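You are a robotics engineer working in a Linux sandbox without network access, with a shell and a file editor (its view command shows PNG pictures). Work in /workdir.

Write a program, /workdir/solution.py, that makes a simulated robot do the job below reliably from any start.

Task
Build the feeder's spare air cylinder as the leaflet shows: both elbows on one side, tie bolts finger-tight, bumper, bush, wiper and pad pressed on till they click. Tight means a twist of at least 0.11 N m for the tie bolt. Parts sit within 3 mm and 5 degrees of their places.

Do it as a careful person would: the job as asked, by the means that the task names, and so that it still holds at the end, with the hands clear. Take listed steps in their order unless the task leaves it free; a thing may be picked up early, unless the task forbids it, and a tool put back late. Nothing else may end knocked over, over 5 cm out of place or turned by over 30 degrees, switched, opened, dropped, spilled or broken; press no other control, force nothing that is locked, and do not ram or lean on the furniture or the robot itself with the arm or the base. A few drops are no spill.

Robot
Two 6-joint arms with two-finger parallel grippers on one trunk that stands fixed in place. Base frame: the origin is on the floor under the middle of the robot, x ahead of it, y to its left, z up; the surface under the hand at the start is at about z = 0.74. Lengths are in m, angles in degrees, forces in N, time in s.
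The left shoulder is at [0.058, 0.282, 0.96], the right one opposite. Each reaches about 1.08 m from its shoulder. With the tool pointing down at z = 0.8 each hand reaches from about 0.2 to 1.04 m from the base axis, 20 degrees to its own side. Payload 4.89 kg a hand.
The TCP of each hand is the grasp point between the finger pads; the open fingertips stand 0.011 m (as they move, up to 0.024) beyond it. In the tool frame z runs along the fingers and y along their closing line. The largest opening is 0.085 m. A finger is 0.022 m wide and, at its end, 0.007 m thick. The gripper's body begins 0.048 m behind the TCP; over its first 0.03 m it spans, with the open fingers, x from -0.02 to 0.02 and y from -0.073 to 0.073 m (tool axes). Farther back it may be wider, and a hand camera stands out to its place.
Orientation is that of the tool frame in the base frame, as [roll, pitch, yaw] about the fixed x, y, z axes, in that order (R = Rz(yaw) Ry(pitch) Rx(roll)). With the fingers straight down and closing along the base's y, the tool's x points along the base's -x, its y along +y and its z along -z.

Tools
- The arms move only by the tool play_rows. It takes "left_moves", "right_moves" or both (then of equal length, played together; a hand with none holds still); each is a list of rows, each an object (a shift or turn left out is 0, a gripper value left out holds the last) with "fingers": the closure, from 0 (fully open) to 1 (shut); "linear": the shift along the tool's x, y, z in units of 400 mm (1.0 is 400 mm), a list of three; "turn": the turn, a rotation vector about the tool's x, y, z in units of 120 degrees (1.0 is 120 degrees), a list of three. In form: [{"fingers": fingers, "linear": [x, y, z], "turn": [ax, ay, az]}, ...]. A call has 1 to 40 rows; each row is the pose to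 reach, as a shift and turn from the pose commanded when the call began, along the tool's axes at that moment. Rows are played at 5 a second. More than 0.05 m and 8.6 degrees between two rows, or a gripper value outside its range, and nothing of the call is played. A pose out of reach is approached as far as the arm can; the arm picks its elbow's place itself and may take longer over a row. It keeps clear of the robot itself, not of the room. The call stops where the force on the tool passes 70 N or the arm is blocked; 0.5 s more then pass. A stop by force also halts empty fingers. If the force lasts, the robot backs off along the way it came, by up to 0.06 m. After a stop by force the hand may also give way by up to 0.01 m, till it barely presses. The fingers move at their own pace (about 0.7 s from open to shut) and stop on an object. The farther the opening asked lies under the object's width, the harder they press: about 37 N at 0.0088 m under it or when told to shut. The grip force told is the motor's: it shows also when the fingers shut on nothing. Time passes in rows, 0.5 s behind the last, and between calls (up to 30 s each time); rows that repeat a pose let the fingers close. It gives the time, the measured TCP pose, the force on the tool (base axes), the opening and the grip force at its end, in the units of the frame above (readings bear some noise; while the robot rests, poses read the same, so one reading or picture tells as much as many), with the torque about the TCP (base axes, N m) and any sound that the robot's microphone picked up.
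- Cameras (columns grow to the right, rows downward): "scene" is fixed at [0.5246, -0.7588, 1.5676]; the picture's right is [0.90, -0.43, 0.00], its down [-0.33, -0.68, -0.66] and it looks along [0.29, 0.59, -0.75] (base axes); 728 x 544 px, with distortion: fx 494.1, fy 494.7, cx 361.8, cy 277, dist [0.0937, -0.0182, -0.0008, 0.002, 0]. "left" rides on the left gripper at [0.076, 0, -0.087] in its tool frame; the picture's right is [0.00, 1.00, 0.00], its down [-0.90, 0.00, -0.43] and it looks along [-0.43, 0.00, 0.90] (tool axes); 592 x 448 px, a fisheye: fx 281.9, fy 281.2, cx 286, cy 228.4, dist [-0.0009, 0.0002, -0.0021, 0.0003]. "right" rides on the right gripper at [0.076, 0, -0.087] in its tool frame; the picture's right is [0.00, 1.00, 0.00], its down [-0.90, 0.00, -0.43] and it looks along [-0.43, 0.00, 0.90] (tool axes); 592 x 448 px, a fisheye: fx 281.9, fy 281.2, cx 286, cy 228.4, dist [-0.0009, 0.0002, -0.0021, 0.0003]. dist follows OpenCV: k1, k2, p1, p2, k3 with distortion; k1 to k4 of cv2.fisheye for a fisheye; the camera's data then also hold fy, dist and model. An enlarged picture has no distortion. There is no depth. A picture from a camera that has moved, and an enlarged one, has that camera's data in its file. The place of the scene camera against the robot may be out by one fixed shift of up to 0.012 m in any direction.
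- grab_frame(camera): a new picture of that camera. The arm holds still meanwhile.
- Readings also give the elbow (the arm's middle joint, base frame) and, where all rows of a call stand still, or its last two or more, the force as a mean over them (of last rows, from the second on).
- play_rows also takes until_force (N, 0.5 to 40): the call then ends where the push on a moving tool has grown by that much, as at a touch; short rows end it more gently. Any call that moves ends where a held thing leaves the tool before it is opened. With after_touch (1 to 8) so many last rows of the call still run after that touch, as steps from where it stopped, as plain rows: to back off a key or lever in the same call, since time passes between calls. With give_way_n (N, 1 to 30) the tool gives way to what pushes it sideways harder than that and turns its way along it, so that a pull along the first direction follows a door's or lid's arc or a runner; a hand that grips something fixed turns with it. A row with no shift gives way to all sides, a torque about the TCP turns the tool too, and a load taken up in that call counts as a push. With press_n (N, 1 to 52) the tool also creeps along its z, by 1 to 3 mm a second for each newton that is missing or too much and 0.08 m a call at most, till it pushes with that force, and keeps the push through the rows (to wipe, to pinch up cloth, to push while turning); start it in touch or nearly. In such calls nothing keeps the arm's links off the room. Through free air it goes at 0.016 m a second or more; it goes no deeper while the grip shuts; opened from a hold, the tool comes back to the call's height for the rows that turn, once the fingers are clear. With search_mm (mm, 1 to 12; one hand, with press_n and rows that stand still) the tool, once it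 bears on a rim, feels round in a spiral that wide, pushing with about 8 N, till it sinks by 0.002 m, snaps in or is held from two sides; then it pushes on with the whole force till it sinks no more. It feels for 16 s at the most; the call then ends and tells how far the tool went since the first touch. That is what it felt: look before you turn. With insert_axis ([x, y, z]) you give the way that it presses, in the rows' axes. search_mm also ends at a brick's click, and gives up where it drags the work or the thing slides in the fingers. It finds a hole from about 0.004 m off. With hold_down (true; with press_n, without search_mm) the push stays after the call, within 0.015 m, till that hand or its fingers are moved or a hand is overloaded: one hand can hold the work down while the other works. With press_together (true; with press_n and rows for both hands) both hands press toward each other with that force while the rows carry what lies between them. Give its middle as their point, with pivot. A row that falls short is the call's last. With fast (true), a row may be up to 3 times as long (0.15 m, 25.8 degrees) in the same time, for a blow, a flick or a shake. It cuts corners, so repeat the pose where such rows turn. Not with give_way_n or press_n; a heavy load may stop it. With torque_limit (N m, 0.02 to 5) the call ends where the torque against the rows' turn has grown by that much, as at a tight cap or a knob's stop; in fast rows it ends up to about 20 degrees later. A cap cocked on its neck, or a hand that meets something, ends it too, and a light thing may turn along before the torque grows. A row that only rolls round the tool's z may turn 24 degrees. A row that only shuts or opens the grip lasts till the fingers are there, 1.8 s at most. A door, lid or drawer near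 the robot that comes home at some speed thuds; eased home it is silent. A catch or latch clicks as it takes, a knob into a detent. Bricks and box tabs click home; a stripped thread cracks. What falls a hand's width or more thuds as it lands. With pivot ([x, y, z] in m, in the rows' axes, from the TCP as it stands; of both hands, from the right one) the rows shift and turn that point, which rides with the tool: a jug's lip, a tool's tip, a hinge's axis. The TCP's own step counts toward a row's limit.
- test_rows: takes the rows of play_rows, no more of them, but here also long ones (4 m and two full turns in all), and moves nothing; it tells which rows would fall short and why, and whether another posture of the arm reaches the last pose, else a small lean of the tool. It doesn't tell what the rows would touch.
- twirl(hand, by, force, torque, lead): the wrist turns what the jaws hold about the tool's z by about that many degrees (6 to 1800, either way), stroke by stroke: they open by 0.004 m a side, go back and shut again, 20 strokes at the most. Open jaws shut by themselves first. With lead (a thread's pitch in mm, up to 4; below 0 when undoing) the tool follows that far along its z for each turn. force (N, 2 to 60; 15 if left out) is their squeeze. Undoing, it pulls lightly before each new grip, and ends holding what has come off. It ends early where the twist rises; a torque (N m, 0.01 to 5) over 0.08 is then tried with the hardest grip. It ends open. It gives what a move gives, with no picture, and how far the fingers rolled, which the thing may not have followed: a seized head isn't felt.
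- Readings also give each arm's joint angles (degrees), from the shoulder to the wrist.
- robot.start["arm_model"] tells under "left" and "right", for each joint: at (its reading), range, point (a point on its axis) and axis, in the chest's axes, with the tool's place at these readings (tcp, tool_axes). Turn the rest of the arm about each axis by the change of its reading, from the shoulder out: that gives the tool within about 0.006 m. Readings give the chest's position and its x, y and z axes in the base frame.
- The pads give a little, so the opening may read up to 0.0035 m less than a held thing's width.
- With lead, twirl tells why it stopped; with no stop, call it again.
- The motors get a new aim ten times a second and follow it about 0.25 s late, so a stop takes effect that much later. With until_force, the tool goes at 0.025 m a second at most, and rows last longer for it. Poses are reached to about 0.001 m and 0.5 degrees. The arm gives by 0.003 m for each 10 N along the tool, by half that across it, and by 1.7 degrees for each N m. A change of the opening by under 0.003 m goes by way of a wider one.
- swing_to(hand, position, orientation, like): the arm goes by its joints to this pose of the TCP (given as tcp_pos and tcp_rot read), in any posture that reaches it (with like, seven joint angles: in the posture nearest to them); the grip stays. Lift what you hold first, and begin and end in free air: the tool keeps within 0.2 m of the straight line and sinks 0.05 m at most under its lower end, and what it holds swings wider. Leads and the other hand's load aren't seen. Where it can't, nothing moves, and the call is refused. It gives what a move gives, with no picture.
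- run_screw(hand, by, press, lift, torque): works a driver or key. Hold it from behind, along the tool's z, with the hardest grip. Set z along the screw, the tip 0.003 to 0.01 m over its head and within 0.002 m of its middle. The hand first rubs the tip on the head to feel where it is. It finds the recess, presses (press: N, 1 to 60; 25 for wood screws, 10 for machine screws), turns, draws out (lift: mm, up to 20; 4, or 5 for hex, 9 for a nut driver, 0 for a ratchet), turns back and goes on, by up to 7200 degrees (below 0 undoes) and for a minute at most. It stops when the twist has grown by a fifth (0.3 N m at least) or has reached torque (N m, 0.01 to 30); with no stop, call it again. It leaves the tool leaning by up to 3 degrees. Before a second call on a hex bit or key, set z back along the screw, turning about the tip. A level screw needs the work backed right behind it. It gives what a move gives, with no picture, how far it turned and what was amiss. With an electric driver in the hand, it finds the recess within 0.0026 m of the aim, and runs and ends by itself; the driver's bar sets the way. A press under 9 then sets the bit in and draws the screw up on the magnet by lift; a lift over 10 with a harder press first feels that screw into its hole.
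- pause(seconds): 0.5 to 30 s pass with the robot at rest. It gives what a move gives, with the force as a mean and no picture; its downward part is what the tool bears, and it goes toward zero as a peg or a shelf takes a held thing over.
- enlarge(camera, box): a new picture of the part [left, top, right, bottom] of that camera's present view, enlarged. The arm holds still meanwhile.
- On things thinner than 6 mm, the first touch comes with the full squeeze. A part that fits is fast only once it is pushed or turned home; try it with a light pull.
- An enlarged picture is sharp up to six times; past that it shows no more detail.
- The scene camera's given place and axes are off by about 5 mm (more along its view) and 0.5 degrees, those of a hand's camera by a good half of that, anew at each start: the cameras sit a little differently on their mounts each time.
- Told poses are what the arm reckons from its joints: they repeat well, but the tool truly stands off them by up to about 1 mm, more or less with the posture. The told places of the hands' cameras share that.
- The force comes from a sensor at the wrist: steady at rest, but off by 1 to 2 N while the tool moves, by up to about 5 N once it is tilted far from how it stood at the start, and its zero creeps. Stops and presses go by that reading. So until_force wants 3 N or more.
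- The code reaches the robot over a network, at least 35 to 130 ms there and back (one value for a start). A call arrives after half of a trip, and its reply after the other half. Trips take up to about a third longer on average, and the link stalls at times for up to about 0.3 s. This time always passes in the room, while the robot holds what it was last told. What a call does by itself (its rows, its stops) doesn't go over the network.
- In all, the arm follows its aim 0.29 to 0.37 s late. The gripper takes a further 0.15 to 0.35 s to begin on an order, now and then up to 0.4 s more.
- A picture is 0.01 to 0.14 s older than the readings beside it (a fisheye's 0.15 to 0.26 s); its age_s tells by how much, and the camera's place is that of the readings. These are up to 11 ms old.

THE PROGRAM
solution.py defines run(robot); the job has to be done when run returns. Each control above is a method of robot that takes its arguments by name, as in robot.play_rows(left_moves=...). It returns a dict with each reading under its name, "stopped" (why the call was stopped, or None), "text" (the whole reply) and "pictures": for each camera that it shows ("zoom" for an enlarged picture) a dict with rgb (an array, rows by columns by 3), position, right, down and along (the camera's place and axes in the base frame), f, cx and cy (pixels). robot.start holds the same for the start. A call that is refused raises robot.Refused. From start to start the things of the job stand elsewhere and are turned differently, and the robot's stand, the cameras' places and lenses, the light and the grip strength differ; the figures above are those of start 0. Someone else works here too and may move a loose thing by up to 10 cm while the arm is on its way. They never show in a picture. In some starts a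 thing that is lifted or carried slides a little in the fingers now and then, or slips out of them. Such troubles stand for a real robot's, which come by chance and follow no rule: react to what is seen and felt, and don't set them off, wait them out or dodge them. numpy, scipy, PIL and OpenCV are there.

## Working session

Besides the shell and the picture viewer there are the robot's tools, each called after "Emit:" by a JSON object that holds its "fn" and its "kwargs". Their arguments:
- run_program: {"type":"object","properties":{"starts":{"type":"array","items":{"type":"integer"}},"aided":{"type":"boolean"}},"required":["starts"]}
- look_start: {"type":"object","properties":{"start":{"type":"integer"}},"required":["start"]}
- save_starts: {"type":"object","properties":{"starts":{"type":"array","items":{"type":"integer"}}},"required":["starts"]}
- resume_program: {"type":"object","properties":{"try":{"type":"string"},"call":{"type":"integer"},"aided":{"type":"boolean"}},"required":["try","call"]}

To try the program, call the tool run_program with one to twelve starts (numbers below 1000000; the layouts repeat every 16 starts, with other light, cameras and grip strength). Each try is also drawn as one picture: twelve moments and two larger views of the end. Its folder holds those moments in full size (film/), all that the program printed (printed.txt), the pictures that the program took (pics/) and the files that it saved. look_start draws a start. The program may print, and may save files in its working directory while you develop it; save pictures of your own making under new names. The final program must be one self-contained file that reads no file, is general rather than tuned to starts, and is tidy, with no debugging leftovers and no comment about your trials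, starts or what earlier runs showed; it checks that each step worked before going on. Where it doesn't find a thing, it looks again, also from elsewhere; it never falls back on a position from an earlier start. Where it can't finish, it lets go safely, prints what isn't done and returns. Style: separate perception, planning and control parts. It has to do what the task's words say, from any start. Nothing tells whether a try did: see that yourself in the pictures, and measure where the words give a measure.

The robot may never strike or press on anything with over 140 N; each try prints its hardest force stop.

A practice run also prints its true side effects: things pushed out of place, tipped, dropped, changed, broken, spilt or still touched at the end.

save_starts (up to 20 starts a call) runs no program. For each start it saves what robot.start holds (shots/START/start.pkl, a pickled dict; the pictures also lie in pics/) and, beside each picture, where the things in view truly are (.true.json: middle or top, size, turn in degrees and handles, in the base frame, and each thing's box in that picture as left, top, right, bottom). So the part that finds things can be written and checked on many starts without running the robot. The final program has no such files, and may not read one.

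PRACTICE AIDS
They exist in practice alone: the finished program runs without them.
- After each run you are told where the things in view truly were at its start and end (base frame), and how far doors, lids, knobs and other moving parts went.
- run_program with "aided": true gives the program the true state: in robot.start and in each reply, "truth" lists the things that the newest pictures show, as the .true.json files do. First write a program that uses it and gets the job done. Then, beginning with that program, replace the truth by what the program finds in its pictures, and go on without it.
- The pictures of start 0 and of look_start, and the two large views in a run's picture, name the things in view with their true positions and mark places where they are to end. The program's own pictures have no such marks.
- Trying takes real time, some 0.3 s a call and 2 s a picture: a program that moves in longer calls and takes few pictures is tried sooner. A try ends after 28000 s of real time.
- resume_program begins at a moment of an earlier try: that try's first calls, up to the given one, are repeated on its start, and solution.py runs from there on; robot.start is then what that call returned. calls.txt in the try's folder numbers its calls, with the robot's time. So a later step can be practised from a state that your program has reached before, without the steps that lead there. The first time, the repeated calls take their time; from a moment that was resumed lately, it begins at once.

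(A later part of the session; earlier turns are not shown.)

```bash
cd /workdir; cat dev/e_plan.py
```

```text
# ======================================================================================
# Planning
# ======================================================================================

HOVER = 0.018            # gap under a carried part while it is measured over the assembly
PRISING_OPENING = 0.03
LONG_STROKE = (30, 0.003)      # on a bolt's head: the turn to either side, and the height over the usual grip
FIRM_STROKE = (18, -0.007)     # more of the pads on the head gives more twist, but less room to turn
UNDER_PAD = {BUSH: (50, (0, 0, 0.003)), WIPER: (55, (-0.002, 0, 0))}      # tilts and offsets that miss the pad's rim


class ArmModel:
    """Where an arm's links lie for a tool pose, with the elbow up."""

    def __init__(self, model, chest):
        points = np.array(model["point"]) + chest
        across, wrist_axis, roll_axis = (np.array(model["axis"][k]) for k in (1, 5, 6))

        def in_plane(v):
            return np.linalg.norm(v - (v @ across) * across)

        self.base = points[0]
        self.upper, self.fore = in_plane(points[3] - points[1]), in_plane(points[4] - points[3])
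        self.offset = (points[5] - self.base) @ across
        self.wrist = abs((points[6] - points[5]) @ wrist_axis)
        self.tool = abs((np.array(model["tcp"]) + chest - points[5]) @ roll_axis)

    def posture(self, tool):
        """Spare reach, the last joint's angle and the links as (end, end, radius); None if out of reach."""
        wrist = tool.p - self.tool * tool.axis
        x, y, _ = wrist - self.base
        if np.hypot(x, y) < 0.2:
            return None
        bearing = np.arctan2(y, x) - np.arcsin(self.offset / np.hypot(x, y))
        ahead, left, _ = about_z(np.degrees(bearing)).T
        inward = left * np.sign(self.offset)
        knuckle = unit(np.cross(tool.axis, left))
        bend = wrist - self.wrist * knuckle
        end = bend - self.offset * left
        forward, rise = (end - self.base) @ ahead, end[2] - self.base[2]
        far = np.hypot(forward, rise)
        spare = self.upper + self.fore - far
        roll = np.degrees(np.arctan2(np.cross(-knuckle, tool.R[:, 0]) @ tool.axis, -knuckle @ tool.R[:, 0]))
        if spare < 0.003 or forward < 0.16 or abs(tool.axis @ left) > 0.85 or abs(roll) > 168:
            return None
        lift = np.arctan2(rise, forward) + np.arccos((self.upper ** 2 + far ** 2 - self.fore ** 2) / (2 * self.upper * far))
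        elbow = self.base + self.upper * (np.cos(lift) * ahead + np.sin(lift) * UP)
        links = [(tool.p - 0.13 * tool.axis, wrist - 0.02 * tool.axis, 0.042),
                 (wrist, bend - 0.02 * knuckle, 0.047),
                 (bend, end - 0.015 * inward, 0.05),
                 (end, elbow, 0.052),
                 (elbow + 0.02 * inward, elbow + 0.15 * inward, 0.07),
                 (elbow + 0.138 * inward, self.base + 0.138 * inward, 0.065)]
        return spare, roll, links

    def within_reach(self, tool, spare=0.008):
        """The pose, drawn level towards the middle of the arm's range as far as it has to be."""
        way = unit((tool.p - self.base) * [1, 1, 0])
        way *= -1 if np.linalg.norm((tool.p - self.base)[:2]) > 0.58 else 1
        for pull in np.arange(0, 0.25, 0.005):
            posture = self.posture(tool.shifted(pull * way))
            if posture and posture[0] >= spare:
                return tool.shifted(pull * way)
        return None

    def angles(self, tool):
        """Yaw, tilt and roll, with the yaw counted on the side where the last joint has it."""
        angles, (x, y, _) = tool_angles(tool.R), tool.p - self.tool * tool.axis - self.base
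        bearing = np.degrees(np.arctan2(y, x) - np.arcsin(self.offset / max(np.hypot(x, y), 0.2)))
        return np.r_[bearing + wrapped(angles[0] - bearing), angles[1:]]

    def between(self, start, goal, step=0.04, turn=7.0):
        """Poses from just after start to goal; a thing that is upright at both ends stays so."""
        first, last = self.angles(start), self.angles(goal)
        count = int(max(np.linalg.norm(goal.p - start.p) / step, np.linalg.norm(last - first) / turn)) + 1
        return [Frame(start.p + s * (goal.p - start.p), tool_turn(*(first + s * (last - first))))
                for s in np.arange(1, count + 1) / count]


def box_distances(points, boxes):
    gaps = np.maximum(np.maximum(boxes[:, None, :, 0] - points, points - boxes[:, None, :, 1]), 0)
    return np.sqrt((gaps ** 2).sum(-1).min(1, initial=1.0))


def line_distance(points, a, b):
    along = np.clip((points - a) @ (b - a) / ((b - a) @ (b - a)), 0, 1)
    return np.sqrt(((points - a - along[:, None] * (b - a)) ** 2).sum(1).min(initial=1.0))


HAND_FITTINGS = np.array([[(0.064, 0.099), (-0.021, 0.021), (-0.116, -0.082)],
                          [(0.03, 0.07), (-0.012, 0.012), (-0.128, -0.1)],
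                          [(-0.055, -0.03), (-0.019, 0.019), (-0.121, -0.082)],
                          [(-0.034, 0.034), (-0.034, 0.034), (-0.13, -0.094)]])


def grip_point(part, tilt):
    """Where the part's foot lies in the tool frame when it is held upright with that tilt."""
    sine = np.sin(np.radians(tilt))
    crossing = 0.011 * np.sin(np.radians(np.clip(2 * tilt, -90, 90)))
    rise = part.grip * MM + 0.011 * abs(sine) - crossing * sine
    return np.array([crossing, 0, fingertip(part.width * MM - 0.001)]) - rise * tool_turn(0, tilt)[2]


def tool_for(part, frame, yaw, tilt):
    """The tool's pose that holds the part where it is, with yaw and tilt in the part's own axes."""
    if part is SEAL:
        turn = tool_turn(0, 0, tilt)
        wall = np.array([0, -0.026 * np.sign(tilt), 0.0])
        return frame @ upright([0, 0, 0], yaw) @ Frame(wall - turn[:, 2] * fingertip(0.013), turn)
    turn = frame.R @ tool_turn(yaw, tilt)
    return Frame(frame.p - turn @ grip_point(part, tilt), turn)


def lift_for(part):
    """How far a part is lifted straight up before it is carried off."""
    return 0.06 if part in BOLTS else 0.035


def stroke_poses(bolt, seat, grasp, stroke):
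    """The poses on the bolt's head at the start, in the middle and at the end of a stroke."""
    swing, rise = stroke
    return [tool_for(bolt, seat.shifted(rise * UP), grasp.yaw + turn, grasp.tilt) for turn in (swing, 0, -swing)]


def prising_pose(frame, yaw, side, away, rise):
    """The pose that puts one slanting fingertip away and rise (mm) from the middle of the seal's foot."""
    turn = tool_turn(0, 0, 40 * side)
    finger = np.array([0, -side * PRISING_OPENING / 2, fingertip(PRISING_OPENING)])
    return frame @ upright([0, 0, 0], yaw) @ Frame(np.array([0, -side * away, rise]) * MM - turn @ finger, turn)


def prised(frame, yaw, side):
    """Where the seal lies once that finger has lifted one side of it onto the peg."""
    return downhill((frame @ upright([0, 0, 0], yaw)).nudged([0, 0.006 * side, 0.001, -np.radians(10) * side, 0, 0]))


@dataclass(frozen=True)
class Grasp:
    """A way to come at a part: yaw and tilt in its own axes, and the offset from the usual grip, turned by yaw."""
    hand: str
    yaw: float
    tilt: float
    opening: float
    cost: float = 0.0
    offset: tuple = (0.0, 0.0, 0.0)

    def tool(self, part, frame):
        return tool_for(part, frame @ upright([0, 0, 0], self.yaw) @ upright(self.offset), 0, self.tilt)

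    def raised(self, frame, height):
        """The same grasp of a part at that frame, with the hand higher."""
        return replace(self, offset=tuple(self.offset + max(height, 0.0) * (frame.R @ about_z(self.yaw))[2]))


def tip_level(part, tool):
    """The height of the fingers' lowest corner when they are shut on the part."""
    return tool.p[2] + fingertip(part.width * MM - 0.001) * tool.R[2, 2] - 0.011 * abs(tool.R[2, 0])


def overlap(part, frame, tool):
    """How far the fingers reach below the top of the part."""
    return part.shape.levels(frame)[1] - tip_level(part, tool)


def waist_grasp(hand, part, tilt):
    """A grasp with the ends of the pads on the part's axis, and with a level closing line if the part leans."""
    waist = 0.07 if part is ROD else min((part.grip + 15.6) * MM, part.shape.height - 0.006)
    pads = tool_for(part, upright([0, 0, 0]), 0, tilt).to_world((fingertip(part.width * MM) - 0.011) * UP)
    return Grasp(hand, 180 * (tilt < 0), tilt, part.width * MM + 0.011, offset=tuple(waist * UP - pads))


def resting(part, spot, heading, lean):
    """The frame of a part that lies on the spot, leaning towards the heading."""
    turn = Rotation.from_euler("ZY", [heading, lean], degrees=True).as_matrix()
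    frame = Frame(spot - turn[:, 2] * part.shape.height / 2, turn)
    return frame.shifted((spot[2] - part.shape.levels(frame)[0]) * UP)


def cheapest(grasps):
    return min((grasp for grasp in grasps if grasp and np.isfinite(grasp.cost)), key=lambda grasp: grasp.cost, default=None)


class Planner:
    """Chooses grasps, viewpoints and routes that are within reach and clear of everything known."""

    YAWS = np.arange(-180, 180, 15)

    def __init__(self, start, bench):
        self.arms = {hand: ArmModel(start["arm_model"][hand], np.array(start["chest position"])) for hand in HANDS}
        self.bench = bench

    def rest(self, hand):
        base = self.arms[hand].base
        return Frame(np.array([base[0] + 0.3, 0.3 if hand == "left" else -0.48, self.bench.height + 0.36]), tool_turn(0, 0))

    def lookout(self, hand, x, y):
        """A pose high over the bench from where the camera sees all round (x, y)."""
        place = np.array([np.clip(x, 0.45, 0.88), np.clip(y, -0.45, 0.38), self.bench.height + 0.35])
        return self.arms[hand].within_reach(Frame(place, tool_turn(0, 5 if x > 0.8 else 0)))

    def viewpoints(self, hand, point):
        """Poses from which the camera looks at the point from different sides and distances."""
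        points, side = self.obstacles(hand), 1 if hand == "right" else -1
        for yaw, tilt, nearest in ((0, 35, 0.17), (-70, 0, 0.17), (-70, -10, 0.3), (0, -15, 0.32), (110, -10, 0.3), (100, 0, 0.17)):
            turn = tool_turn(yaw * side, tilt)
            for far in np.arange(nearest, 0.45, 0.03):
                pose = self.arms[hand].within_reach(Frame(point - turn @ (CAMERA_PLACE + far * CAMERA_LOOK), turn))
                if pose and min(self.clearance(hand, pose, FULL_OPENING, points)) > 0.04:
                    yield pose
                    break

    def obstacles(self, hand, *without):
        """Points on all that this hand has to keep clear of, the other arm at rest included."""
        other = HANDS[1 - HANDS.index(hand)]
        rest = self.rest(other)
        ball = unit(box_surface(np.array([(-1.0, 1.0)] * 3), 0.8))
        links = self.arms[other].posture(rest)[2] + [(rest.p + 0.05 * UP, rest.p + 0.1 * UP, 0.09)]
        skin = [centre + radius * ball for a, b, radius in links for centre in np.linspace(a, b, 6)]
        return np.vstack([self.bench.points(*without)] + skin)

    def clearance(self, hand, tool, opening, points, load=None, room=True):
        """Least gaps of the fingertips and of all the rest to the points and, with room, to bench and wall."""
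        posture = self.arms[hand].posture(tool)
        if posture is None:
            return -1.0, -1.0
        floor, wall = (self.bench.height, self.bench.wall) if room else (-np.inf, np.inf)
        boxes = np.vstack([Gripper(opening).boxes, HAND_FITTINGS])
        near = tool.to_local(points[((points - (tool.p - 0.05 * tool.axis)) ** 2).sum(1) < 0.17 ** 2])
        over_floor = tool.p[2] + (boxes * tool.R[2][:, None]).min(2).sum(1) - floor
        off_wall = wall - tool.p[1] - (boxes * tool.R[1][:, None]).max(2).sum(1)
        gaps = np.min([box_distances(near, boxes), over_floor, off_wall], axis=0)
        tips = np.isin(np.arange(len(boxes)), (0, 1, 5, 6))
        rest = [gaps[~tips].min()]
        for a, b, radius in posture[2]:
            near = points[((points > np.minimum(a, b) - 0.11) & (points < np.maximum(a, b) + 0.11)).all(1)]
            rest.append(min(line_distance(near, a, b), min(a[2], b[2]) - floor, wall - max(a[1], b[1])) - radius)
        if load:
            shape, frame = load[0], tool @ load[1]
            local = frame.to_local(points)
            beside = np.maximum(np.hypot(local[:, 0], local[:, 1]) - shape.span, 0)
            rest.append(np.hypot(beside, np.maximum(np.abs(local[:, 2] - shape.height / 2) - shape.height / 2, 0)).min())
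        return gaps[tips].min(), min(rest)

    def column_cost(self, hand, tool, opening, points, rise):
        """The cost of coming straight down to a pose from rise above it; infinite if that can't be done."""
        postures = [self.arms[hand].posture(tool.shifted(h * UP)) for h in (0, rise)]
        if None in postures:
            return np.inf
        tips, rest = 1.0, 1.0
        for h in np.linspace(0, rise, int(rise / 0.04) + 2):
            gaps = self.clearance(hand, tool.shifted(h * UP), opening, points)
            tips, rest = min(tips, gaps[0]), min(rest, gaps[1])
            if tips < 0.0015 or rest < 0.004:
                return np.inf
        spare = min(posture[0] for posture in postures)
        return (max(0, 1 - tips / 0.005) + 3 * max(0, 1 - rest / 0.025) ** 2 + 6 * max(0, 1 - rest / 0.008)
                + 2 * max(0, 1 - spare / 0.04) ** 2 + 0.5 * (postures[0][1] / 150) ** 2 + self._rod_cost(hand, tool, opening, points))

    def _rod_cost(self, hand, tool, opening, points):
        """The loose rod falls at a touch, so it is given more room than other things."""
        if ROD not in self.bench.loose():
            return 0.0
        near = points[np.linalg.norm((points - self.bench.places[ROD].p)[:, :2], axis=1) < 0.026]
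        gap = min(self.clearance(hand, tool, opening, near, room=False))
        return 5 * max(0, 1 - gap / 0.03) ** 2

    def best_yaw(self, part, frame, grasp, yaws, rise):
        """The grasp turned to the cheapest of the yaws, or of all yaws if none are given."""
        def best_of(choices):
            return cheapest(replace(turned, cost=grasp.cost + self.column_cost(grasp.hand, turned.tool(part, frame), grasp.opening, points, rise))
                            for turned in (replace(grasp, yaw=yaw) for yaw in choices))

        points = self.obstacles(grasp.hand, part)
        best = best_of(yaws or self.YAWS)
        if not yaws and (best is None or best.cost > grasp.cost + 1.5):
            best = cheapest([best, best_of(self.YAWS + 5), best_of(self.YAWS + 10)])
        return best

    def taking(self, hand, part, frame, tilt, yaws=None):
        """The best way to take the part from that frame."""
        if part is SEAL:
            high_side = [-90 * np.sign(tilt)] if frame.lean > 4 else yaws
            return self.best_yaw(part, frame.shifted(0.004 * UP), Grasp(hand, 0, tilt, 0.018), high_side, lift_for(part))
        if part is CAP:
            yaws = yaws or [0, 180]
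        best = self.best_yaw(part, frame, Grasp(hand, 0, tilt, part.width * MM + 0.014), yaws, lift_for(part))
        higher = 0.006 if part is ROD else min(0.006, 0.25 * (part.face.height - part.grip) * MM)
        for offset in [(0, 0, higher)] + [(-0.009, 0, 0), (-0.009, 0, higher), (-0.016, 0, higher)] * (part is CAP):
            if best is None or best.cost > 2.5:
                cramped = Grasp(hand, 0, tilt, part.width * MM + 0.008, 1.0, offset)
                best = cheapest([best, self.best_yaw(part, frame, cramped, yaws, lift_for(part))])
        return best

    def picking_up(self, hand, part, frame, tilt, lean):
        """The best way to take a fallen part so that it can be put on the bench with that lean."""
        grasp = waist_grasp(hand, part, tilt)
        for place in (frame, resting(part, self.bench.height * UP, 0, lean)):
            grasp = grasp.raised(place, self.bench.height + 0.002 - tip_level(part, grasp.tool(part, place)))
        yaws = [grasp.yaw] if frame.lean < OVERTURNED or part is CAP else None
        spare = frame.to_world(part.grip * MM * UP)[2] - tip_level(part, grasp.tool(part, frame)) - 0.003
        for height in np.arange(0, max(spare, MM) if frame.lean < OVERTURNED else MM, 0.002):
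            best = self.best_yaw(part, frame, grasp.raised(frame, height), yaws, lift_for(part))
            if best:
                return replace(best, cost=best.cost + self._across(hand, frame))
        return None

    def still_clear(self, part, frame, grasp):
        """Whether a chosen grasp keeps off other things now that the part has been measured."""
        tool = grasp.tool(part, frame).shifted(0.004 * UP)
        return min(self.clearance(grasp.hand, tool, grasp.opening, self.obstacles(grasp.hand, part))) > 0.001

    def fitting(self, hand, part, tilt, **changes):
        """The best way to hold the part at its seat; changes apply to the usual grasp."""
        seat = self.bench.seat(part).shifted((0.014 if part is SEAL else 0.003) * UP)
        yaws = [yaw for yaw in ([0, 180] if part is CAP else self.YAWS) if abs(wrapped(yaw + seat.heading)) < 110]
        grasp = replace(Grasp(hand, 0, tilt, part.width * MM + 0.007), **changes)
        return self.best_yaw(part, seat, grasp, yaws, part.entry * MM + HOVER)

    def regripping(self, part, above):
        """The best way to grip a fitted part again, past one that sits above it."""
        opening = max(part.width, above.width) * MM + 0.01
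        ways = [UNDER_PAD[part]] if above is PAD else [(tilt, (0, 0, 0)) for tilt in part.tilts]
        return cheapest(self.fitting(hand, part, tilt, opening=opening, offset=offset, cost=0.4 * rank)
                        for hand in HANDS for rank, (tilt, offset) in enumerate(ways))

    def _across(self, hand, frame):
        return 5 * max(0.0, -frame.p[1] * np.sign(self.arms[hand].base[1]))

    def transfer(self, part, frame):
        """The best pair of grasps, at the frame and at the part's seat, as (cost, take, fit)."""
        best = (np.inf, None, None)
        if frame.lean > TOPPLED:
            for take in filter(None, (self.picking_up(hand, part, frame, 45, 0) for hand in HANDS if part.slender)):
                fit = self.fitting(take.hand, part, take.tilt, offset=take.offset)
                if fit and take.cost + fit.cost < best[0]:
                    best = (take.cost + fit.cost, take, fit)
            return best
        for rank, tilt in enumerate(part.tilts):
            for hand in sorted(HANDS, key=lambda hand: self._across(hand, frame)):
                handicap = 0.4 * rank + self._across(hand, frame)
                fit = handicap + 1.0 < best[0] and self.fitting(hand, part, tilt)
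                take = fit and self.taking(hand, part, frame, tilt, [fit.yaw] if part is CAP else None)
                if take and take.cost + fit.cost + handicap < best[0]:
                    best = (take.cost + fit.cost + handicap, take, fit)
        return best

    def free_spots(self, hand, part, lean=0):
        """Places on the bare bench where the part may be put down, handiest first."""
        (near, far), (right, left) = self.bench.edges
        x, y = np.mgrid[near + 0.08:far - 0.2:0.03, right + 0.1:left - 0.15:0.03]
        spots = np.c_[x.ravel(), y.ravel()]
        room = cKDTree(self.bench.points(part)[:, :2]).query(spots)[0]
        handy = np.array([0.62, 0.6 * self.arms[hand].base[1]])
        order = np.argsort(np.linalg.norm(spots - handy, axis=1) - 2 * np.minimum(room, 0.13))
        needed = np.hypot(part.shape.span, part.shape.height / 2 * (lean == 90)) + 0.03
        return [np.r_[spots[k], self.bench.height] for k in order if room[k] > needed]

    def _handy(self, part, place):
        """Whether there is room to go on with a part that has been put down there."""
        if place.lean > TOPPLED and not part.slender:
            onward = cheapest(self.picking_up(hand, part, place, place.lean - 45, place.lean - 90) for hand in HANDS)
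        else:
            onward = self.transfer(part, place)[1]
        return onward is not None and onward.cost < (2.5 if place.lean > TOPPLED else 1.5)

    def putting_down(self, part, grasp, lean=0):
        """Where, on the bare bench, a part held with that grasp can be put with that lean."""
        headings = self.YAWS[::2] if lean == 90 else self.bench.fixture.heading + np.array([0, 45, -45] if part is CAP else [0])
        yaws = [180 * (grasp.tilt < 0)] if lean == 90 else [grasp.yaw] if part is CAP else None
        for spot in self.free_spots(grasp.hand, part, lean)[:60]:
            places = [resting(part, spot, heading, lean) for heading in headings]
            puts = [self.best_yaw(part, place.shifted(0.004 * UP * (part is SEAL)), grasp, yaws, lift_for(part)) for place in places]
            for put, place in sorted((pair for pair in zip(puts, places) if pair[0]), key=lambda pair: pair[0].cost):
                if self._handy(part, place):
                    return place @ upright([0, 0, 0], put.yaw - grasp.yaw)
        return None

    def detour(self, part, frame):
        """A way to move a part that cannot be fitted from where it is, as (take, new frame).

        A fallen part is turned upright by quarter turns, and first moved as it lies if there is no room for that.
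        """
        for lean in range(90 * (part.slender and frame.lean > TOPPLED), int(frame.lean) + 50, 90):
            takes = [self.picking_up(hand, part, frame, tilt, lean) for hand in HANDS for tilt in range(-165, 181, 15)
                     if frame.lean > 12 and part is not SEAL and max(abs(abs(tilt) - frame.lean), abs(abs(tilt) - lean)) < 65]
            for hand in HANDS if frame.lean < TOPPLED else ():
                for take in filter(None, (self.taking(hand, part, frame, tilt) for tilt in (part.tilts if part is SEAL else (0, 15, 30, 45)))):
                    takes.append(replace(take, cost=take.cost + abs(take.tilt) / 40 + self._across(hand, frame)))
            for take in sorted(filter(None, takes), key=lambda take: take.cost)[:4]:
                place = self.putting_down(part, take, lean)
                if place:
                    return take, place
        return None

    def prising(self, frame):
        """The best side from which to lift the seal's edge onto its peg; the tilt's sign tells the finger."""
        hand = min(HANDS, key=lambda hand: self._across(hand, frame))
        points, grasps = self.obstacles(hand, SEAL, PEG_BOARD), []
        for yaw in self.YAWS:
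            for tilt in SEAL.tilts:
                side = np.sign(tilt)
                cost = self.column_cost(hand, prising_pose(frame, yaw, side, 38, 0), PRISING_OPENING, points, 0.03)
                take = np.isfinite(cost) and self.taking(hand, SEAL, prised(frame, yaw, side), tilt)
                grasps.append(take and Grasp(hand, yaw, tilt, PRISING_OPENING, cost + take.cost))
        return cheapest(grasps)

    def turning(self, bolt):
        """The grasp, in the middle of a stroke, whose fingers close across the way to the rod."""
        seat = self.bench.seat(bolt)
        x, y = BOLT_PLACES[BOLTS.index(bolt)]
        yaw = wrapped(np.degrees(np.arctan2(y, x)) + seat.heading, 180) - seat.heading
        grasps = []
        for hand in HANDS:
            points = self.obstacles(hand, bolt, ROD)
            for tilt in (0, 3):
                grasp = Grasp(hand, yaw, tilt, 0.021)
                cost = sum(self.column_cost(hand, pose, grasp.opening, points, 0.005)
                           for stroke in (LONG_STROKE, FIRM_STROKE) for pose in stroke_poses(bolt, seat, grasp, stroke)[::2])
                grasps.append(replace(grasp, cost=cost + 2 * tilt))
        return cheapest(grasps)

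    def route(self, hand, start, goal, opening, load=None):
        """Poses from start to goal, by way of a roomy place if there is no direct way."""
        path = self._hop(hand, start, goal, opening, load)
        if path is None:
            roomy = Frame(np.array([0.6, 0.7 * self.arms[hand].base[1], self.bench.height + 0.4]), goal.R)
            hops = [self._hop(hand, *ends, opening, load) for ends in ((start, roomy), (roomy, goal))]
            path = None if None in hops else hops[0] + hops[1]
        return path

    def _hop(self, hand, start, goal, opening, load):
        """Poses from start to goal: up, across and down, as low as is clear of things."""
        points, arm, wanted = self.obstacles(hand), self.arms[hand], 0.035
        lowest = max(start.p[2], goal.p[2])
        best = (0.004, None)
        for level in np.arange(lowest, max(lowest, self.bench.height + 0.46) + 0.01, 0.03):
            over = [pose.shifted((level - pose.p[2]) * UP) for pose in (start, goal)]
            legs = [arm.between(start, over[0]), arm.between(*over), arm.between(over[1], goal)]
            path = [arm.within_reach(pose, 0.004) for leg in legs for pose in leg]
            if any(pose is None for pose in path):
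                continue
            gap = wanted
            for k, pose in enumerate(path):
                plumb = any(np.linalg.norm((pose.p - end.p)[:2]) < 1e-4 for end in (start, goal))
                if not plumb or len(legs[0]) - 1 <= k < len(legs[0]) + len(legs[1]):
                    gap = min(gap, *self.clearance(hand, pose, opening, points, load))
                if gap <= best[0]:
                    break
            if gap >= wanted:
                return path
            if gap > best[0] + 0.001:
                best = (gap, path)
        return best[1]
```

```bash
cd /workdir; cat dev/f9.py; cat dev/f8.py; cat dev/ed.py; cat dev/nt.sh dev/tr.sh; cat dev/t14.py
```

```text
exec(open('/workdir/dev/t7.py').read())
G=lambda a,s: cv2.GaussianBlur(a,(0,0),s)
def variants(D,part):
    blur=0.4*part.shape.bulk/TopView.CELL; (c1,x1,y1),(c0,x0,y0)=[l.astype(np.float32) for l in D['lay']]
    w=(0.6+0.4*cv2.blur(D['bare']*1.0,(9,9)))*D['mask']; nb=1-D['bulky']
    base=G(c1,blur)-cv2.dilate(G(c0,blur),disc(0.01))
    e1,e0=(G(np.hypot(x,y),2*blur) for x,y in ((x1,y1),(x0,y0)))
    ed=G(np.maximum(np.hypot(x1,y1)-cv2.dilate(np.hypot(x0,y0),disc(0.006)),0),2*blur)
    yield 'cur',base*w
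    yield 'nb',base*w*nb
    yield 'dog',(base-G(np.maximum(base,0),3*blur))*w*nb
    yield 'e1',base*w*nb*e1*4
    yield 'de',np.maximum(base,0)*w*nb*np.maximum(e1-e0,0)*8
    yield 'ed',np.maximum(base,0)*w*nb*ed*10
    yield 'sq ed',np.sqrt(np.maximum(base,0)*ed)*D['mask']*nb
from collections import defaultdict
R=defaultdict(lambda:defaultdict(list))
def hit(p,t):
    d=np.linalg.norm(p-t['centre'][:2]); s=np.sin(np.radians(t['tilt']))
    return abs(d-.074*s)<.02 if t['name'] in('tie bolt','piston rod') else d<.04
for f in sorted(glob.glob('/tmp/hint_*')):
    D=pickle.load(open(f,'rb')); part=TH[D['part']]
    for name,s in variants(D,part):
        P=[TopView.CORNER+TopView.CELL*np.array([c,r]) for _,r,c in peaks(s.astype(np.float32))]
        for t in D['ts']:
            Q=[p for p in P if hit(p,t) or not any(np.linalg.norm(p-o['centre'][:2])<(.09 if o['name'] in('tie bolt','piston rod') else .05) for o in D['others']+[u for u in D['ts'] if u is not t])]
            k=next((i for i,p in enumerate(Q) if hit(p,t)),None)
            R[name][part.name.split()[-1]].append('x' if k is None or k>9 else str(k))
for n,v in R.items(): print(n.ljust(6),' '.join(k+':'+''.join(x) for k,x in v.items()))
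# cache layers for hint ranking
import sys
A=sys.argv[1:]; sys.argv=sys.argv[:1]
exec(open('/workdir/dev/t14.py').read())
CASES=[(r.split('/')[-1],None) for r in sorted(glob.glob('/workdir/runs/040_*'))]+[('041_start16',496),('041_start18',489),('041_start21',367),('041_start22',438),('041_start22',558),('041_start23',443),('041_start24',593),('041_start17',164),('041_start24',168),('041_start25',250),('041_start27',277),('041_start19',257)]
for r,n in CASES[int(A[0])::2]:
    L=load(r); ns=[k for k,l in L.items() if l.get('model')=='fisheye' and 'ctx' not in l and (n is None or k<n)][-6:]
    mounts=[l for l in L.values() if 'ctx' in l][-1]['ctx']['mounts']
    b=Bench(.74)
    c=[l for k,l in L.items() if 'ctx' in l and k>ns[-1]] or [l for l in L.values() if 'ctx' in l][-1:]
    b.places={TH[k]:Frame(*f) for k,f in c[0]['ctx']['places'].items()}; b.fitted={TH[k] for k in c[0]['ctx']['fitted']}
    S0=survey_at(L,0,b,mounts); S=survey_at(L,ns[0],b,mounts); S.enter_surroundings()
    T0={t['name']:t for k in sorted(L)[:6] for t in L[k]['truth']}
    T={(t['name'],round(t['centre'][0],2),round(t['centre'][1],2)):t for k in ns for t in L[k]['truth']}
    for part in (CUSHION,ROD,TUBE,BARREL,CAP,BOLTS[3],BUSH,PAD):
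        ts=[t for t in T.values() if t['name'] in part.name and 20<t['tilt']<(160 if part.shape.reversible and part is not CUSHION else 181) and t['centre'][2]>.7]
        if not ts: continue
        lay=[np.array(s.top.layers(part.shape.radius,part.face.colour),np.float16) for s in (S,S0)]
        mask=in_boxes(S.cells[...,:2],[b.edges+[0.015,-0.015]])
        for thing,frame in b.places.items():
            if isinstance(thing,Part) and thing is not part and not (thing in BOLTS and thing not in b.fitted and frame.lean>20): mask[S._under(thing,frame,0.012 if thing in b.fitted else 0.002)]=0
        pickle.dump(dict(r=r,part=part.name,ts=ts,lay=lay,mask=mask,bare=S0.top.bare,bare1=S.top.bare,bulky=S0._blocked()[1],others=[t for t in T.values() if t not in ts and (t['tilt']>20 or t['name'] not in T0 or np.linalg.norm(np.subtract(t['centre'],T0[t['name']]['centre']))>.01) and t['name']!='tie bolt' and n is None]+[t for t in T.values() if t['name']=='tie bolt' and t['tilt']>20 and t not in ts]),open(f'/tmp/hint_{r}_{n}_{part.name.split()[-1]}.pkl','wb'))
def sub(p,old,new,n=1):
    p='/workdir/dev/'+p+'.py'; s=open(p).read()
    assert s.count(old)==n,(p,s.count(old),old[:60]); open(p,'w').write(s.replace(old,new))
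def between(p,a,b,new):
    p='/workdir/dev/'+p+'.py'; s=open(p).read(); i=s.index(a); j=s.index(b,i) if b else len(s)
    open(p,'w').write(s[:i]+new+s[j:])
#!/bin/bash
# nt.sh run from to  : notes only
grep '^## ' /workdir/runs/$1*/trace.txt | awk -v a=$2 -v b=$3 '{n=substr($2,2,length($2)-2)+0} n>=a && n<=b' | sed -e 's/^## //; s/  */ /g; s/\[ /[/g; s/ \]/]/g; s/\([0-9]\.[0-9]\)[0-9]\([] ]\)\(.*\] [01]\.[0-9]\)/\1\2\3/g' | cut -c1-${4:-200}
#!/bin/bash
# tr.sh run from to
awk -v a=$2 -v b=$3 '/^[0-9]/{n=$1} n>=a && n<=b' /workdir/runs/$1*/trace.txt | grep -v '^[0-9]* pause\|^[0-9]* enlarge' | sed -e 's/play_rows //; s/{} //; s/the force on the tool changed by as much as was asked/FORCE/; s/; the commanded pose now lies on the row.s line, as far along as the tool got//; s/; the commanded pose is now the measured one/ (sync)/; s/ (left hand)//; s/ (right hand)//; s/until_force/uf/' | cut -c1-${4:-400}
# top view with clutter: t14.py RUN:firstcall ...
import sys
args=sys.argv[1:]
exec(open('/workdir/dev/t7.py').read())
def survey_at(L,n0,b,mounts=Z6):
    vs=[viewof(l,mounts)[0] for n,l in L.items() if n>=n0 and l.get('model')=='fisheye' and 'ctx' not in l][:6]
    for v in vs: v.balance(np.median([w.bench_colour(.74) for w in vs if w.hand==v.hand],axis=0))
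    return Survey(vs,b)
def top_rgb(S,rise=0.0):
    t,w=0,.001
    for v,px,wt in S.top._planes(rise): t=t+S.top._lay(v.rgb,px)*wt[...,None]**3; w=w+wt**3
    return (t/w[...,None]).clip(0,255).astype(np.uint8)[...,::-1].copy()
if __name__=='__main__' and args and ':' in args[0]:
  ims=[]
  for a in args:
    r,n0=a.split(':'); L=load(r); b=Bench(.74); S=survey_at(L,int(n0),b); S.enter_all()
    im=top_rgb(S); im[~S.top.bare]=im[~S.top.bare]*.6+np.array([80,0,80])
    for p in b.clutter:
        c=((p[:2]-TopView.CORNER)/TopView.CELL).astype(int); cv2.circle(im,tuple(map(int,c)),1,(0,0,255),-1)
    ims.append(im[50:-50,200:])
  cv2.imwrite('/workdir/pics/m.png',np.hstack(ims))
```

```bash
cd /workdir; for r in runs/039_* runs/034_*; do echo == $r; cat $r/printed.txt | cut -c1-150; done 2>/dev/null | head -150; df -h . | tail -1
```

```text
== runs/039_start44
[918] Trying again: the flanged bush left the fingers.
[947] Trying again: the flanged bush was not found.
[971] Trying again: the flanged bush is not where it was.
[998] Trying again: the flanged bush was not found.
[1024] Trying again: the flanged bush was not found.
[1050] Trying again: the flanged bush was not found.
[1076] Trying again: the flanged bush was not found.
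[1076] Stopped: the flanged bush could not be fitted.
[1077] Not done: the flanged bush is not fitted; the blue wiper is not fitted; the red pusher pad is not fitted.
[1078] calls 1078 real 1634 cpu 138
== runs/039_start45
[125] Trying again: the piston rod left the fingers.
[1031] The cylinder is built.
[1032] calls 1032 real 1517 cpu 83
== runs/039_start46
[202] Trying again: the white stop tube is not where it was.
[254] Trying again: the barrel left the fingers.
[262] Trying again: the barrel is not where it was.
[1124] The cylinder is built.
[1125] calls 1125 real 1755 cpu 118
== runs/039_start48
[947] Trying again: the flanged bush is not where it was.
[1044] Trying again: the red pusher pad left the fingers.
[1049] Trying again: the red pusher pad is not where it was.
[1100] Trying again: the red pusher pad has not clicked.
[1123] Trying again: the red pusher pad has not clicked.
[1146] Trying again: the red pusher pad has not clicked.
[1169] Trying again: the red pusher pad has not clicked.
[1192] Trying again: the red pusher pad has not clicked.
[1192] Stopped: the red pusher pad could not be fitted.
[1193] Not done: the red pusher pad is not fitted.
[1194] calls 1194 real 1934 cpu 120
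== runs/039_start49
[962] The cylinder is built.
[963] calls 963 real 1499 cpu 69
== runs/039_start50
[183] Trying again: the white stop tube is not where it was.
[996] The cylinder is built.
[997] calls 997 real 1482 cpu 84
== runs/039_start54
[963] The cylinder is built.
[964] calls 964 real 1456 cpu 63
== runs/039_start55
[974] The cylinder is built.
[975] calls 975 real 1523 cpu 65
== runs/039_start57
[977] The cylinder is built.
[978] calls 978 real 1457 cpu 67
== runs/039_start58
[231] Trying again: the front cap is not where it was.
[306] Trying again: the tie bolt 2 left the fingers.
[314] Trying again: the tie bolt 2 is not where it was.
[994] Trying again: the flanged bush left the fingers.
[1023] Trying again: the flanged bush was not found.
[1049] Trying again: the flanged bush was not found.
[1075] Trying again: the flanged bush was not found.
[1101] Trying again: the flanged bush was not found.
[1127] Trying again: the flanged bush was not found.
[1153] Trying again: the flanged bush was not found.
[1153] Stopped: the flanged bush could not be fitted.
[1154] Not done: the flanged bush is not fitted; the blue wiper is not fitted; the red pusher pad is not fitted.
[1155] calls 1155 real 1793 cpu 181
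== runs/039_start63
[99] Trying again: the fingers did not get the black cushion.
[1027] The cylinder is built.
[1028] calls 1028 real 1556 cpu 96
== runs/039_start75
[982] The cylinder is built.
[983] calls 983 real 1553 cpu 71
== runs/034_start32
[950] Trying again: the blue wiper has not clicked.
[973] Trying again: the blue wiper has not clicked.
[995] Trying again: the blue wiper has not clicked.
[1017] Trying again: the blue wiper has not clicked.
[1039] Trying again: the blue wiper has not clicked.
[1061] Trying again: the blue wiper has not clicked.
[1083] Trying again: the blue wiper has not clicked.
[1083] Stopped: the blue wiper could not be fitted.
[1084] Not done: the blue wiper is not fitted; the red pusher pad is not fitted.
[1085] calls 1085 real 2196 cpu 76
== runs/034_start33
[110] Trying again: the black cushion does not sit right.
[147] Trying again: the piston rod does not sit right.
[1053] The cylinder is built.
[1054] calls 1054 real 2085 cpu 84
== runs/034_start34
[971] Trying again: the blue wiper has not clicked.
[993] Trying again: the blue wiper has not clicked.
[1015] Trying again: the blue wiper has not clicked.
[1037] Trying again: the blue wiper has not clicked.
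[1059] Trying again: the blue wiper has not clicked.
[1081] Trying again: the blue wiper has not clicked.
[1103] Trying again: the blue wiper has not clicked.
[1103] Stopped: the blue wiper could not be fitted.
[1104] Not done: the blue wiper is not fitted; the red pusher pad is not fitted.
[1105] calls 1105 real 2158 cpu 76
== runs/034_start35
[993] The cylinder is built.
[994] calls 994 real 2053 cpu 70
== runs/034_start36
[274] Trying again: the tie bolt 1 does not sit right.
[1064] The cylinder is built.
[1065] calls 1065 real 2111 cpu 77
== runs/034_start37
[1012] The cylinder is built.
[1013] calls 1013 real 1930 cpu 83
== runs/034_start38
[329] Trying again: the orange bumper does not go home.
[410] Trying again: the orange bumper is not where it was.
[436] Trying again: the orange bumper is not where it was.
[461] Trying again: the orange bumper is not where it was.
[486] Trying again: the orange bumper is not where it was.
[511] Trying again: the orange bumper is not where it was.
[536] Trying again: the orange bumper is not where it was.
[536] Stopped: the orange bumper could not be fitted.
[537] Not done: the orange bumper is not fitted; the white stop tube is not fitted; the barrel is not fitted; the front cap is not fitted; the tie bol
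[538] calls 538 real 1196 cpu 141
== runs/034_start39
[900] Trying again: the flanged bush is not where it was.
[981] The cylinder is built.
[982] calls 982 real 1885 cpu 87
== runs/034_start40
[1114] Trying again: the red pusher pad is not where it was.
[1153] The cylinder is built.
[1154] calls 1154 real 2133 cpu 88
== runs/034_start41
[183] Trying again: the white stop tube is not where it was.
[966] Trying again: the blue wiper has not clicked.
[988] Trying again: the blue wiper has not clicked.
[1010] Trying again: the blue wiper has not clicked.
[1032] Trying again: the blue wiper has not clicked.
[1054] Trying again: the blue wiper has not clicked.
[1076] Trying again: the blue wiper has not clicked.
[1098] Trying again: the blue wiper has not clicked.
[1098] Stopped: the blue wiper could not be fitted.
[1099] Not done: the blue wiper is not fitted; the red pusher pad is not fitted.
[1100] calls 1100 real 2162 cpu 93
== runs/034_start42
[961] The cylinder is built.
[962] calls 962 real 1743 cpu 74
== runs/034_start47
[226] Trying again: there is no room to take the front cap.
[229] Trying again: there is no room to take the front cap.
[232] Trying again: there is no room to take the front cap.
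[235] Trying again: there is no room to take the front cap.
[238] Trying again: there is no room to take the front cap.
[241] Trying again: there is no room to take the front cap.
[244] Trying again: there is no room to take the front cap.
[244] Stopped: the front cap could not be fitted.
/dev/vda        252G  7.3G   74G   9% /
```

```bash
cd /workdir; dev/nt.sh 041_start16 90 175 220 | head -30; echo; dev/nt.sh 041_start21 50 160 220 | head -30; cat dev/t7.py
```

```text
[99] calib right 6 [2.21 -2.13 -5.38 2.16 -2.34 0.03] [774.9 -39.9 739.71] -0.1 0.83
[107] seen green seal l [-45. -0. 40.] d=[1.0 1.31 0.14] r=[0. -0. 0.] 0.84 ([0.752, 0.35, 0.76], 0.758, 0)
[114] seen green seal l [-45. 0. -3.] d=[0.6 -1.02 -0.01] r=[0.66 0.9 0.17] 0.97 ([0.758, 0.354, 0.761], 0.751, 11)
[122] hand [-30. -0. 7.] d=[0.5 -0.35 -0.1] r=[-0.19 -1.22 0.] 0.97 0.82
[124] peck [0. 0.] d=[0.42 -0.61 11.42] r=[-0.11 0.1 -0.07] [-0.1, -0.7, 0.5] 0
[128] placed d=[-0.0 -0.01 0.25] r=[0.07 -0.12 -0.] 0.97 clicks 0 ([0.775, -0.04, 0.782], 0.78, 0)
[136] seen black cushion r [0. -0. 0.] d=[0.4 0.05 0.04] r=[0. 0. 0.] 0.93 ([0.728, -0.164, 0.746], 0.74, 0)
[143] DROP black cushion [0.77 -0.04 0.83]
[143] PRINT Trying again: the black cushion was dropped by the harness.
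[148] seen black cushion r [15. -0. 0.] d=[-2.5 -0.7 -3.08] r=[0.64 -2.64 0.37] 0.63 ([0.824, -0.23, 0.746], 0.74, 180)
[152] PRINT Trying again: the fingers did not get the black cushion.
[152] DETOUR black cushion mid=[0.772, -0.041, 0.79] lean=3 head=0 -> None
[152] PRINT Trying again: there is no room to take the black cushion.
[152] DETOUR black cushion mid=[0.772, -0.041, 0.79] lean=3 head=0 -> None
[152] PRINT Trying again: there is no room to take the black cushion.
[152] DETOUR black cushion mid=[0.772, -0.041, 0.79] lean=3 head=0 -> None
[152] PRINT Trying again: there is no room to take the black cushion.
[152] PRINT GAVE UP the black cushion could not be fitted
[160] seen piston rod l [-15. 25. 0.] d=[0.3 0.36 -0.21] r=[0. 0. -0.04] 0.92 ([0.866, 0.105, 0.833], 0.74, 0)
[169] hand [-30. 25. 0.] d=[-0.0 0.51 -0.1] r=[0.23 0.53 0.] 0.89 0.74
[171] peck [0. 0.] d=[1.32 0.08 -3.12] r=[-0.06 -0.22 0.06] [-1.1, -1.2, -1.0] 0
[175] placed d=[0.2 -0.2 -2.57] r=[0.24 0.28 0.] 0.89 clicks 0 ([0.776, -0.041, 0.88], 0.787, 0)

[59] calib right 6 [0.57 -0.49 -7.46 4.28 0.72 -0.09] [675.35 59.77 740.17] -0.17 0.85
[67] seen green seal l [45. -0. -40.] d=[2.7 1.06 0.22] r=[-0. 0. -0.] 0.83 ([0.63, 0.415, 0.76], 0.758, 0)
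[75] seen green seal l [-135. -0. -3.] d=[0.8 -0.34 0.1] r=[0.76 1.54 0.06] 0.99 ([0.635, 0.41, 0.761], 0.751, 11)
[83] DROP green seal [0.66 0.04 0.86]
[83] PRINT Trying again: the green seal was dropped by the harness.
[84] DETOUR green seal mid=[0.675, 0.06, 0.783] lean=0 head=-0 -> None
[84] PRINT Trying again: there is no room to take the green seal.
[84] DETOUR green seal mid=[0.675, 0.06, 0.783] lean=0 head=-0 -> None
[84] PRINT Trying again: there is no room to take the green seal.
[84] DETOUR green seal mid=[0.675, 0.06, 0.783] lean=0 head=-0 -> None
[84] PRINT Trying again: there is no room to take the green seal.
[84] DETOUR green seal mid=[0.675, 0.06, 0.783] lean=0 head=-0 -> None
[84] PRINT Trying again: there is no room to take the green seal.
[84] PRINT GAVE UP the green seal could not be fitted
[92] seen black cushion r [165. -0. -0.] d=[0.2 0.28 0.13] r=[-0. -0. -0.] 0.92 ([0.839, -0.037, 0.746], 0.74, 0)
[99] hand [30. 0. -0.] d=[0.0 0.51 -0.] r=[0.02 -0.24 -0.] 0.95 0.89
[102] peck [0. 0.] d=[0.12 -0.06 0.91] r=[0.05 -0.14 0.22] [-2.5, -2.4, 9.8] 0
[107] placed d=[-0.1 0.09 0.12] r=[-0.05 0.13 -0.] 0.95 clicks 0 ([0.675, 0.06, 0.793], 0.787, 0)
[115] seen piston rod l [-30. 25. 0.] d=[0.2 0.87 0.11] r=[-0. 0. 0.14] 0.9 ([0.493, 0.094, 0.833], 0.74, 0)
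[124] hand [-15. 25. -0.] d=[-0.2 0.01 -0.] r=[0.27 0.59 0.] 0.9 0.78
[127] peck [0. 0.] d=[0.8 -0.71 -0.06] r=[-0.33 -0.1 -0.23] [1.7, -0.2, 6.8] 0
[132] placed d=[-0.0 -0.28 -1.51] r=[0.14 0.66 0.] 0.88 clicks 0 ([0.675, 0.059, 0.883], 0.79, 0)
[139] seen brown sensing ring l [0. 45. 0.] d=[1.2 0.9 0.29] r=[-0. 0. -0.] 0.9 ([0.638, 0.334, 0.762], 0.758, 0)
[146] hand [-15. 45. 0.] d=[-0.4 0.06 0.1] r=[0.11 0.03 -0.07] 0.9 0.89
[149] peck [0. 0.] d=[0.13 0.15 0.55] r=[-0.1 -0.57 0.04] [1.8, 0.6, 9.4] 0
[154] placed d=[-0.0 -0.07 0.56] r=[-0.08 0.11 -0.] 0.96 clicks 0 ([0.675, 0.059, 0.819], 0.815, 0)
exec(open('/workdir/dev/lib.py').read())
TH={t.name:t for t in (FIXTURE,*RACKS,*LEAFLET_ORDER)}
def ld(r):
    n=int(r.split('start')[-1]); st=pickle.load(open(f'/workdir/shots/{n%16}/start.pkl','rb'))
    M=pickle.load(open('/workdir/runs/'+r+'/map.pkl','rb')); b=Bench(.74); b.edges=M['edges']; b.clutter=M['clutter']; b.places={TH[k]:Frame(*f) for k,f in M['places'].items()}
    return b,Planner(st,b)
```

```bash
cd /workdir; for r in runs/041_* runs/039_* runs/034_*; do grep '^## ' $r/trace.txt | awk -v r=$r '/placed/{if(p){print r, prev; print r, $0}; p=1; prev=$0; next} {p=0}' ; done | sed -e 's/runs\///; s/## //; s/  */ /g; s/r=\[[^]]*\]//' | uniq | cut -c1-150 | head -60; for r in runs/041_* runs/039_*; do grep '^## .*placed' $r/trace.txt; done | sed -e 's/.*\] \([0-9.]*\) clicks.*/\1/' | sort -n | awk '{printf "%s ", $1}'
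```

```text
041_start22 [516] placed d=[-0.23 0.72 -0.54]  0.39 clicks 0
041_start22 [519] placed d=[-0.56 2.74 5.31]  0.0 clicks 0
041_start22 [600] placed d=[-2.34 0.95 1.56]  0.4 clicks 0
041_start22 [603] placed d=[-1.99 1.83 5.67]  0.0 clicks 0
041_start22 [701] placed d=[-2.68 0.27 2.14]  0.42 clicks 0
041_start22 [704] placed d=[-1.42 2.6 6.31]  0.0 clicks 0
041_start22 [819] placed d=[-3.12 -0.12 3.17]  0.42 clicks 0
041_start22 [822] placed d=[-7.93 -4.85 5.25]  0.0 clicks 0
041_start22 [937] placed d=[-3.38 0.32 3.23]  0.39 clicks 0
041_start22 [940] placed d=[-1.06 2.44 5.28]  0.0 clicks 0
041_start24 [672] placed d=[0.32 0.85 2.64]  0.36 clicks 0
041_start24 [675] placed d=[-0.69 2.09 5.65]  0.0 clicks 0
041_start24 [884] placed d=[-0.46 0.12 0.05]  0.0 clicks 0 ([0.513, 0.635, 0.753], 0.737, 90)
041_start24 [887] placed d=[-0.94 4.67 1.07]  0.0 clicks 0 ([0.513, 0.635, 0.753], 0.737, 90)
041_start24 [930] placed d=[-0.78 -0.01 -0.72]  0.0 clicks 0 ([0.513, 0.635, 0.753], 0.737, 90)
041_start24 [933] placed d=[-0.64 4.69 1.15]  0.0 clicks 0 ([0.513, 0.635, 0.753], 0.737, 90)
041_start24 [976] placed d=[-1.12 -0.25 -0.83]  0.0 clicks 0 ([0.513, 0.635, 0.753], 0.737, 90)
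041_start24 [979] placed d=[-0.71 4.8 0.73]  0.0 clicks 0 ([0.513, 0.635, 0.753], 0.737, 90)
039_start44 [944] placed d=[1.85 0.52 5.4 ]  0.48 clicks 0 ([0.746, -0.486, 0.754], 0.733, 79)
039_start44 [947] placed d=[-1.93 7.08 1.5 ]  0.0 clicks 0 ([0.746, -0.486, 0.754], 0.733, 79)
039_start44 [995] placed d=[ 4.28 -0.26 5.7 ]  0.51 clicks 0 ([0.746, -0.486, 0.754], 0.733, 79)
039_start44 [998] placed d=[5.03 3.91 3.56]  0.0 clicks 0 ([0.746, -0.486, 0.754], 0.733, 79)
039_start44 [1021] placed d=[ 3.34 -0.12 5.65]  0.53 clicks 0 ([0.746, -0.486, 0.754], 0.733, 79)
039_start44 [1024] placed d=[4.67 4.34 3.66]  0.0 clicks 0 ([0.746, -0.486, 0.754], 0.733, 79)
039_start44 [1047] placed d=[1.32 0.99 5.37]  0.48 clicks 0 ([0.746, -0.486, 0.754], 0.733, 79)
039_start44 [1050] placed d=[4.9 3.93 3.55]  0.0 clicks 0 ([0.746, -0.486, 0.754], 0.733, 79)
039_start44 [1073] placed d=[ 4.14 -0.06 5.64]  0.51 clicks 0 ([0.746, -0.486, 0.754], 0.733, 79)
039_start44 [1076] placed d=[4.19 2.65 4.25]  0.0 clicks 0 ([0.746, -0.486, 0.754], 0.733, 79)
039_start58 [1020] placed d=[2.77 1.05 6.12]  0.54 clicks 0 ([0.91, -0.289, 0.753], 0.736, 79)
039_start58 [1023] placed d=[-2.13 5.25 4.57]  0.0 clicks 0 ([0.91, -0.289, 0.753], 0.736, 79)
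039_start58 [1046] placed d=[-0.8 0.05 0.63]  0.44 clicks 0 ([0.91, -0.289, 0.753], 0.736, 79)
039_start58 [1049] placed d=[-2.35 5.26 4.76]  0.0 clicks 0 ([0.91, -0.289, 0.753], 0.736, 79)
039_start58 [1072] placed d=[-0.01 -0.03 1.12]  0.31 clicks 0 ([0.91, -0.289, 0.753], 0.736, 79)
039_start58 [1075] placed d=[4.26 3.06 3.42]  0.0 clicks 0 ([0.91, -0.289, 0.753], 0.736, 79)
039_start58 [1098] placed d=[-0.03 0.29 0.81]  0.37 clicks 0 ([0.91, -0.289, 0.753], 0.736, 79)
039_start58 [1101] placed d=[4.9 3.28 3.43]  0.0 clicks 0 ([0.91, -0.289, 0.753], 0.736, 79)
039_start58 [1124] placed d=[-1.04 0.59 0.23]  0.41 clicks 0 ([0.91, -0.289, 0.753], 0.736, 79)
039_start58 [1127] placed d=[-2.93 4.87 4.71]  0.0 clicks 0 ([0.91, -0.289, 0.753], 0.736, 79)
039_start58 [1150] placed d=[4.23 0.48 5.16]  0.55 clicks 0 ([0.91, -0.289, 0.753], 0.736, 79)
039_start58 [1153] placed d=[-1.19 4.84 5.13]  0.0 clicks 0 ([0.91, -0.289, 0.753], 0.736, 79)
0.0 0.0 0.0 0.0 0.0 0.0 0.0 0.0 0.0 0.0 0.0 0.0 0.0 0.0 0.0 0.0 0.0 0.0 0.0 0.0 0.0 0.0 0.0 0.31 0.36 0.37 0.39 0.39 0.4 0.41 0.42 0.42 0.44 0.48 0.48 0.51 0.51 0.53 0.54 0.55 0.76 0.76 0.77 0.78 0.78 0.78 0.79 0.8 0.81 0.81 0.81 0.82 0.82 0.82 0.82 0.82 0.82 0.83 0.83 0.83 0.83 0.83 0.83 0.83 0.84 0.84 0.84 0.84 0.84 0.85 0.85 0.85 0.85 0.85 0.85 0.85 0.85 0.85 0.86 0.86 0.86 0.86 0.86 0.86 0.86 0.86 0.86 0.86 0.86 0.87 0.87 0.87 0.87 0.87 0.87 0.87 0.88 0.88 0.88 0.88 0.88 0.88 0.88 0.88 0.88 0.88 0.88 0.88 0.89 0.89 0.89 0.89 0.89 0.89 0.89 0.89 0.89 0.89 0.89 0.9 0.9 0.9 0.9 0.9 0.9 0.9 0.9 0.9 0.9 0.9 0.9 0.9 0.9 0.9 0.91 0.91 0.91 0.91 0.91 0.91 0.92 0.92 0.92 0.92 0.92 0.92 0.92 0.92 0.92 0.92 0.92 0.93 0.93 0.93 0.93 0.93 0.93 0.93 0.93 0.93 0.93 0.93 0.93 0.93 0.93 0.93 0.93 0.93 0.93 0.93 0.93 0.94 0.94 0.94 0.94 0.94 0.94 0.94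 0.94 0.94 0.94 0.94 0.94 0.94 0.94 0.94 0.94 0.94 0.94 0.94 0.94 0.94 0.95 0.95 0.95 0.95 0.95 0.95 0.95 0.95 0.95 0.95 0.95 0.95 0.95 0.95 0.95 0.95 0.95 0.95 0.95 0.95 0.95 0.95 0.95 0.95 0.95 0.95 0.95 0.95 0.95 0.96 0.96 0.96 0.96 0.96 0.96 0.96 0.96 0.96 0.96 0.96 0.96 0.96 0.96 0.96 0.96 0.96 0.96 0.96 0.96 0.96 0.96 0.96 0.96 0.96 0.96 0.96 0.96 0.96 0.96 0.96 0.96 0.96 0.96 0.96 0.97 0.97 0.97 0.97 0.97 0.97 0.97 0.97 0.97 0.97 0.97 0.97 0.97 0.97 0.97 0.97 0.97 0.97 0.97 0.97 0.98 0.98 0.98 0.98 0.98 0.98 0.98 0.98 0.98 0.98 0.98 0.98 0.98 0.98 0.98 0.98 0.98 0.99 0.99 0.99 1.0 1.0 
```

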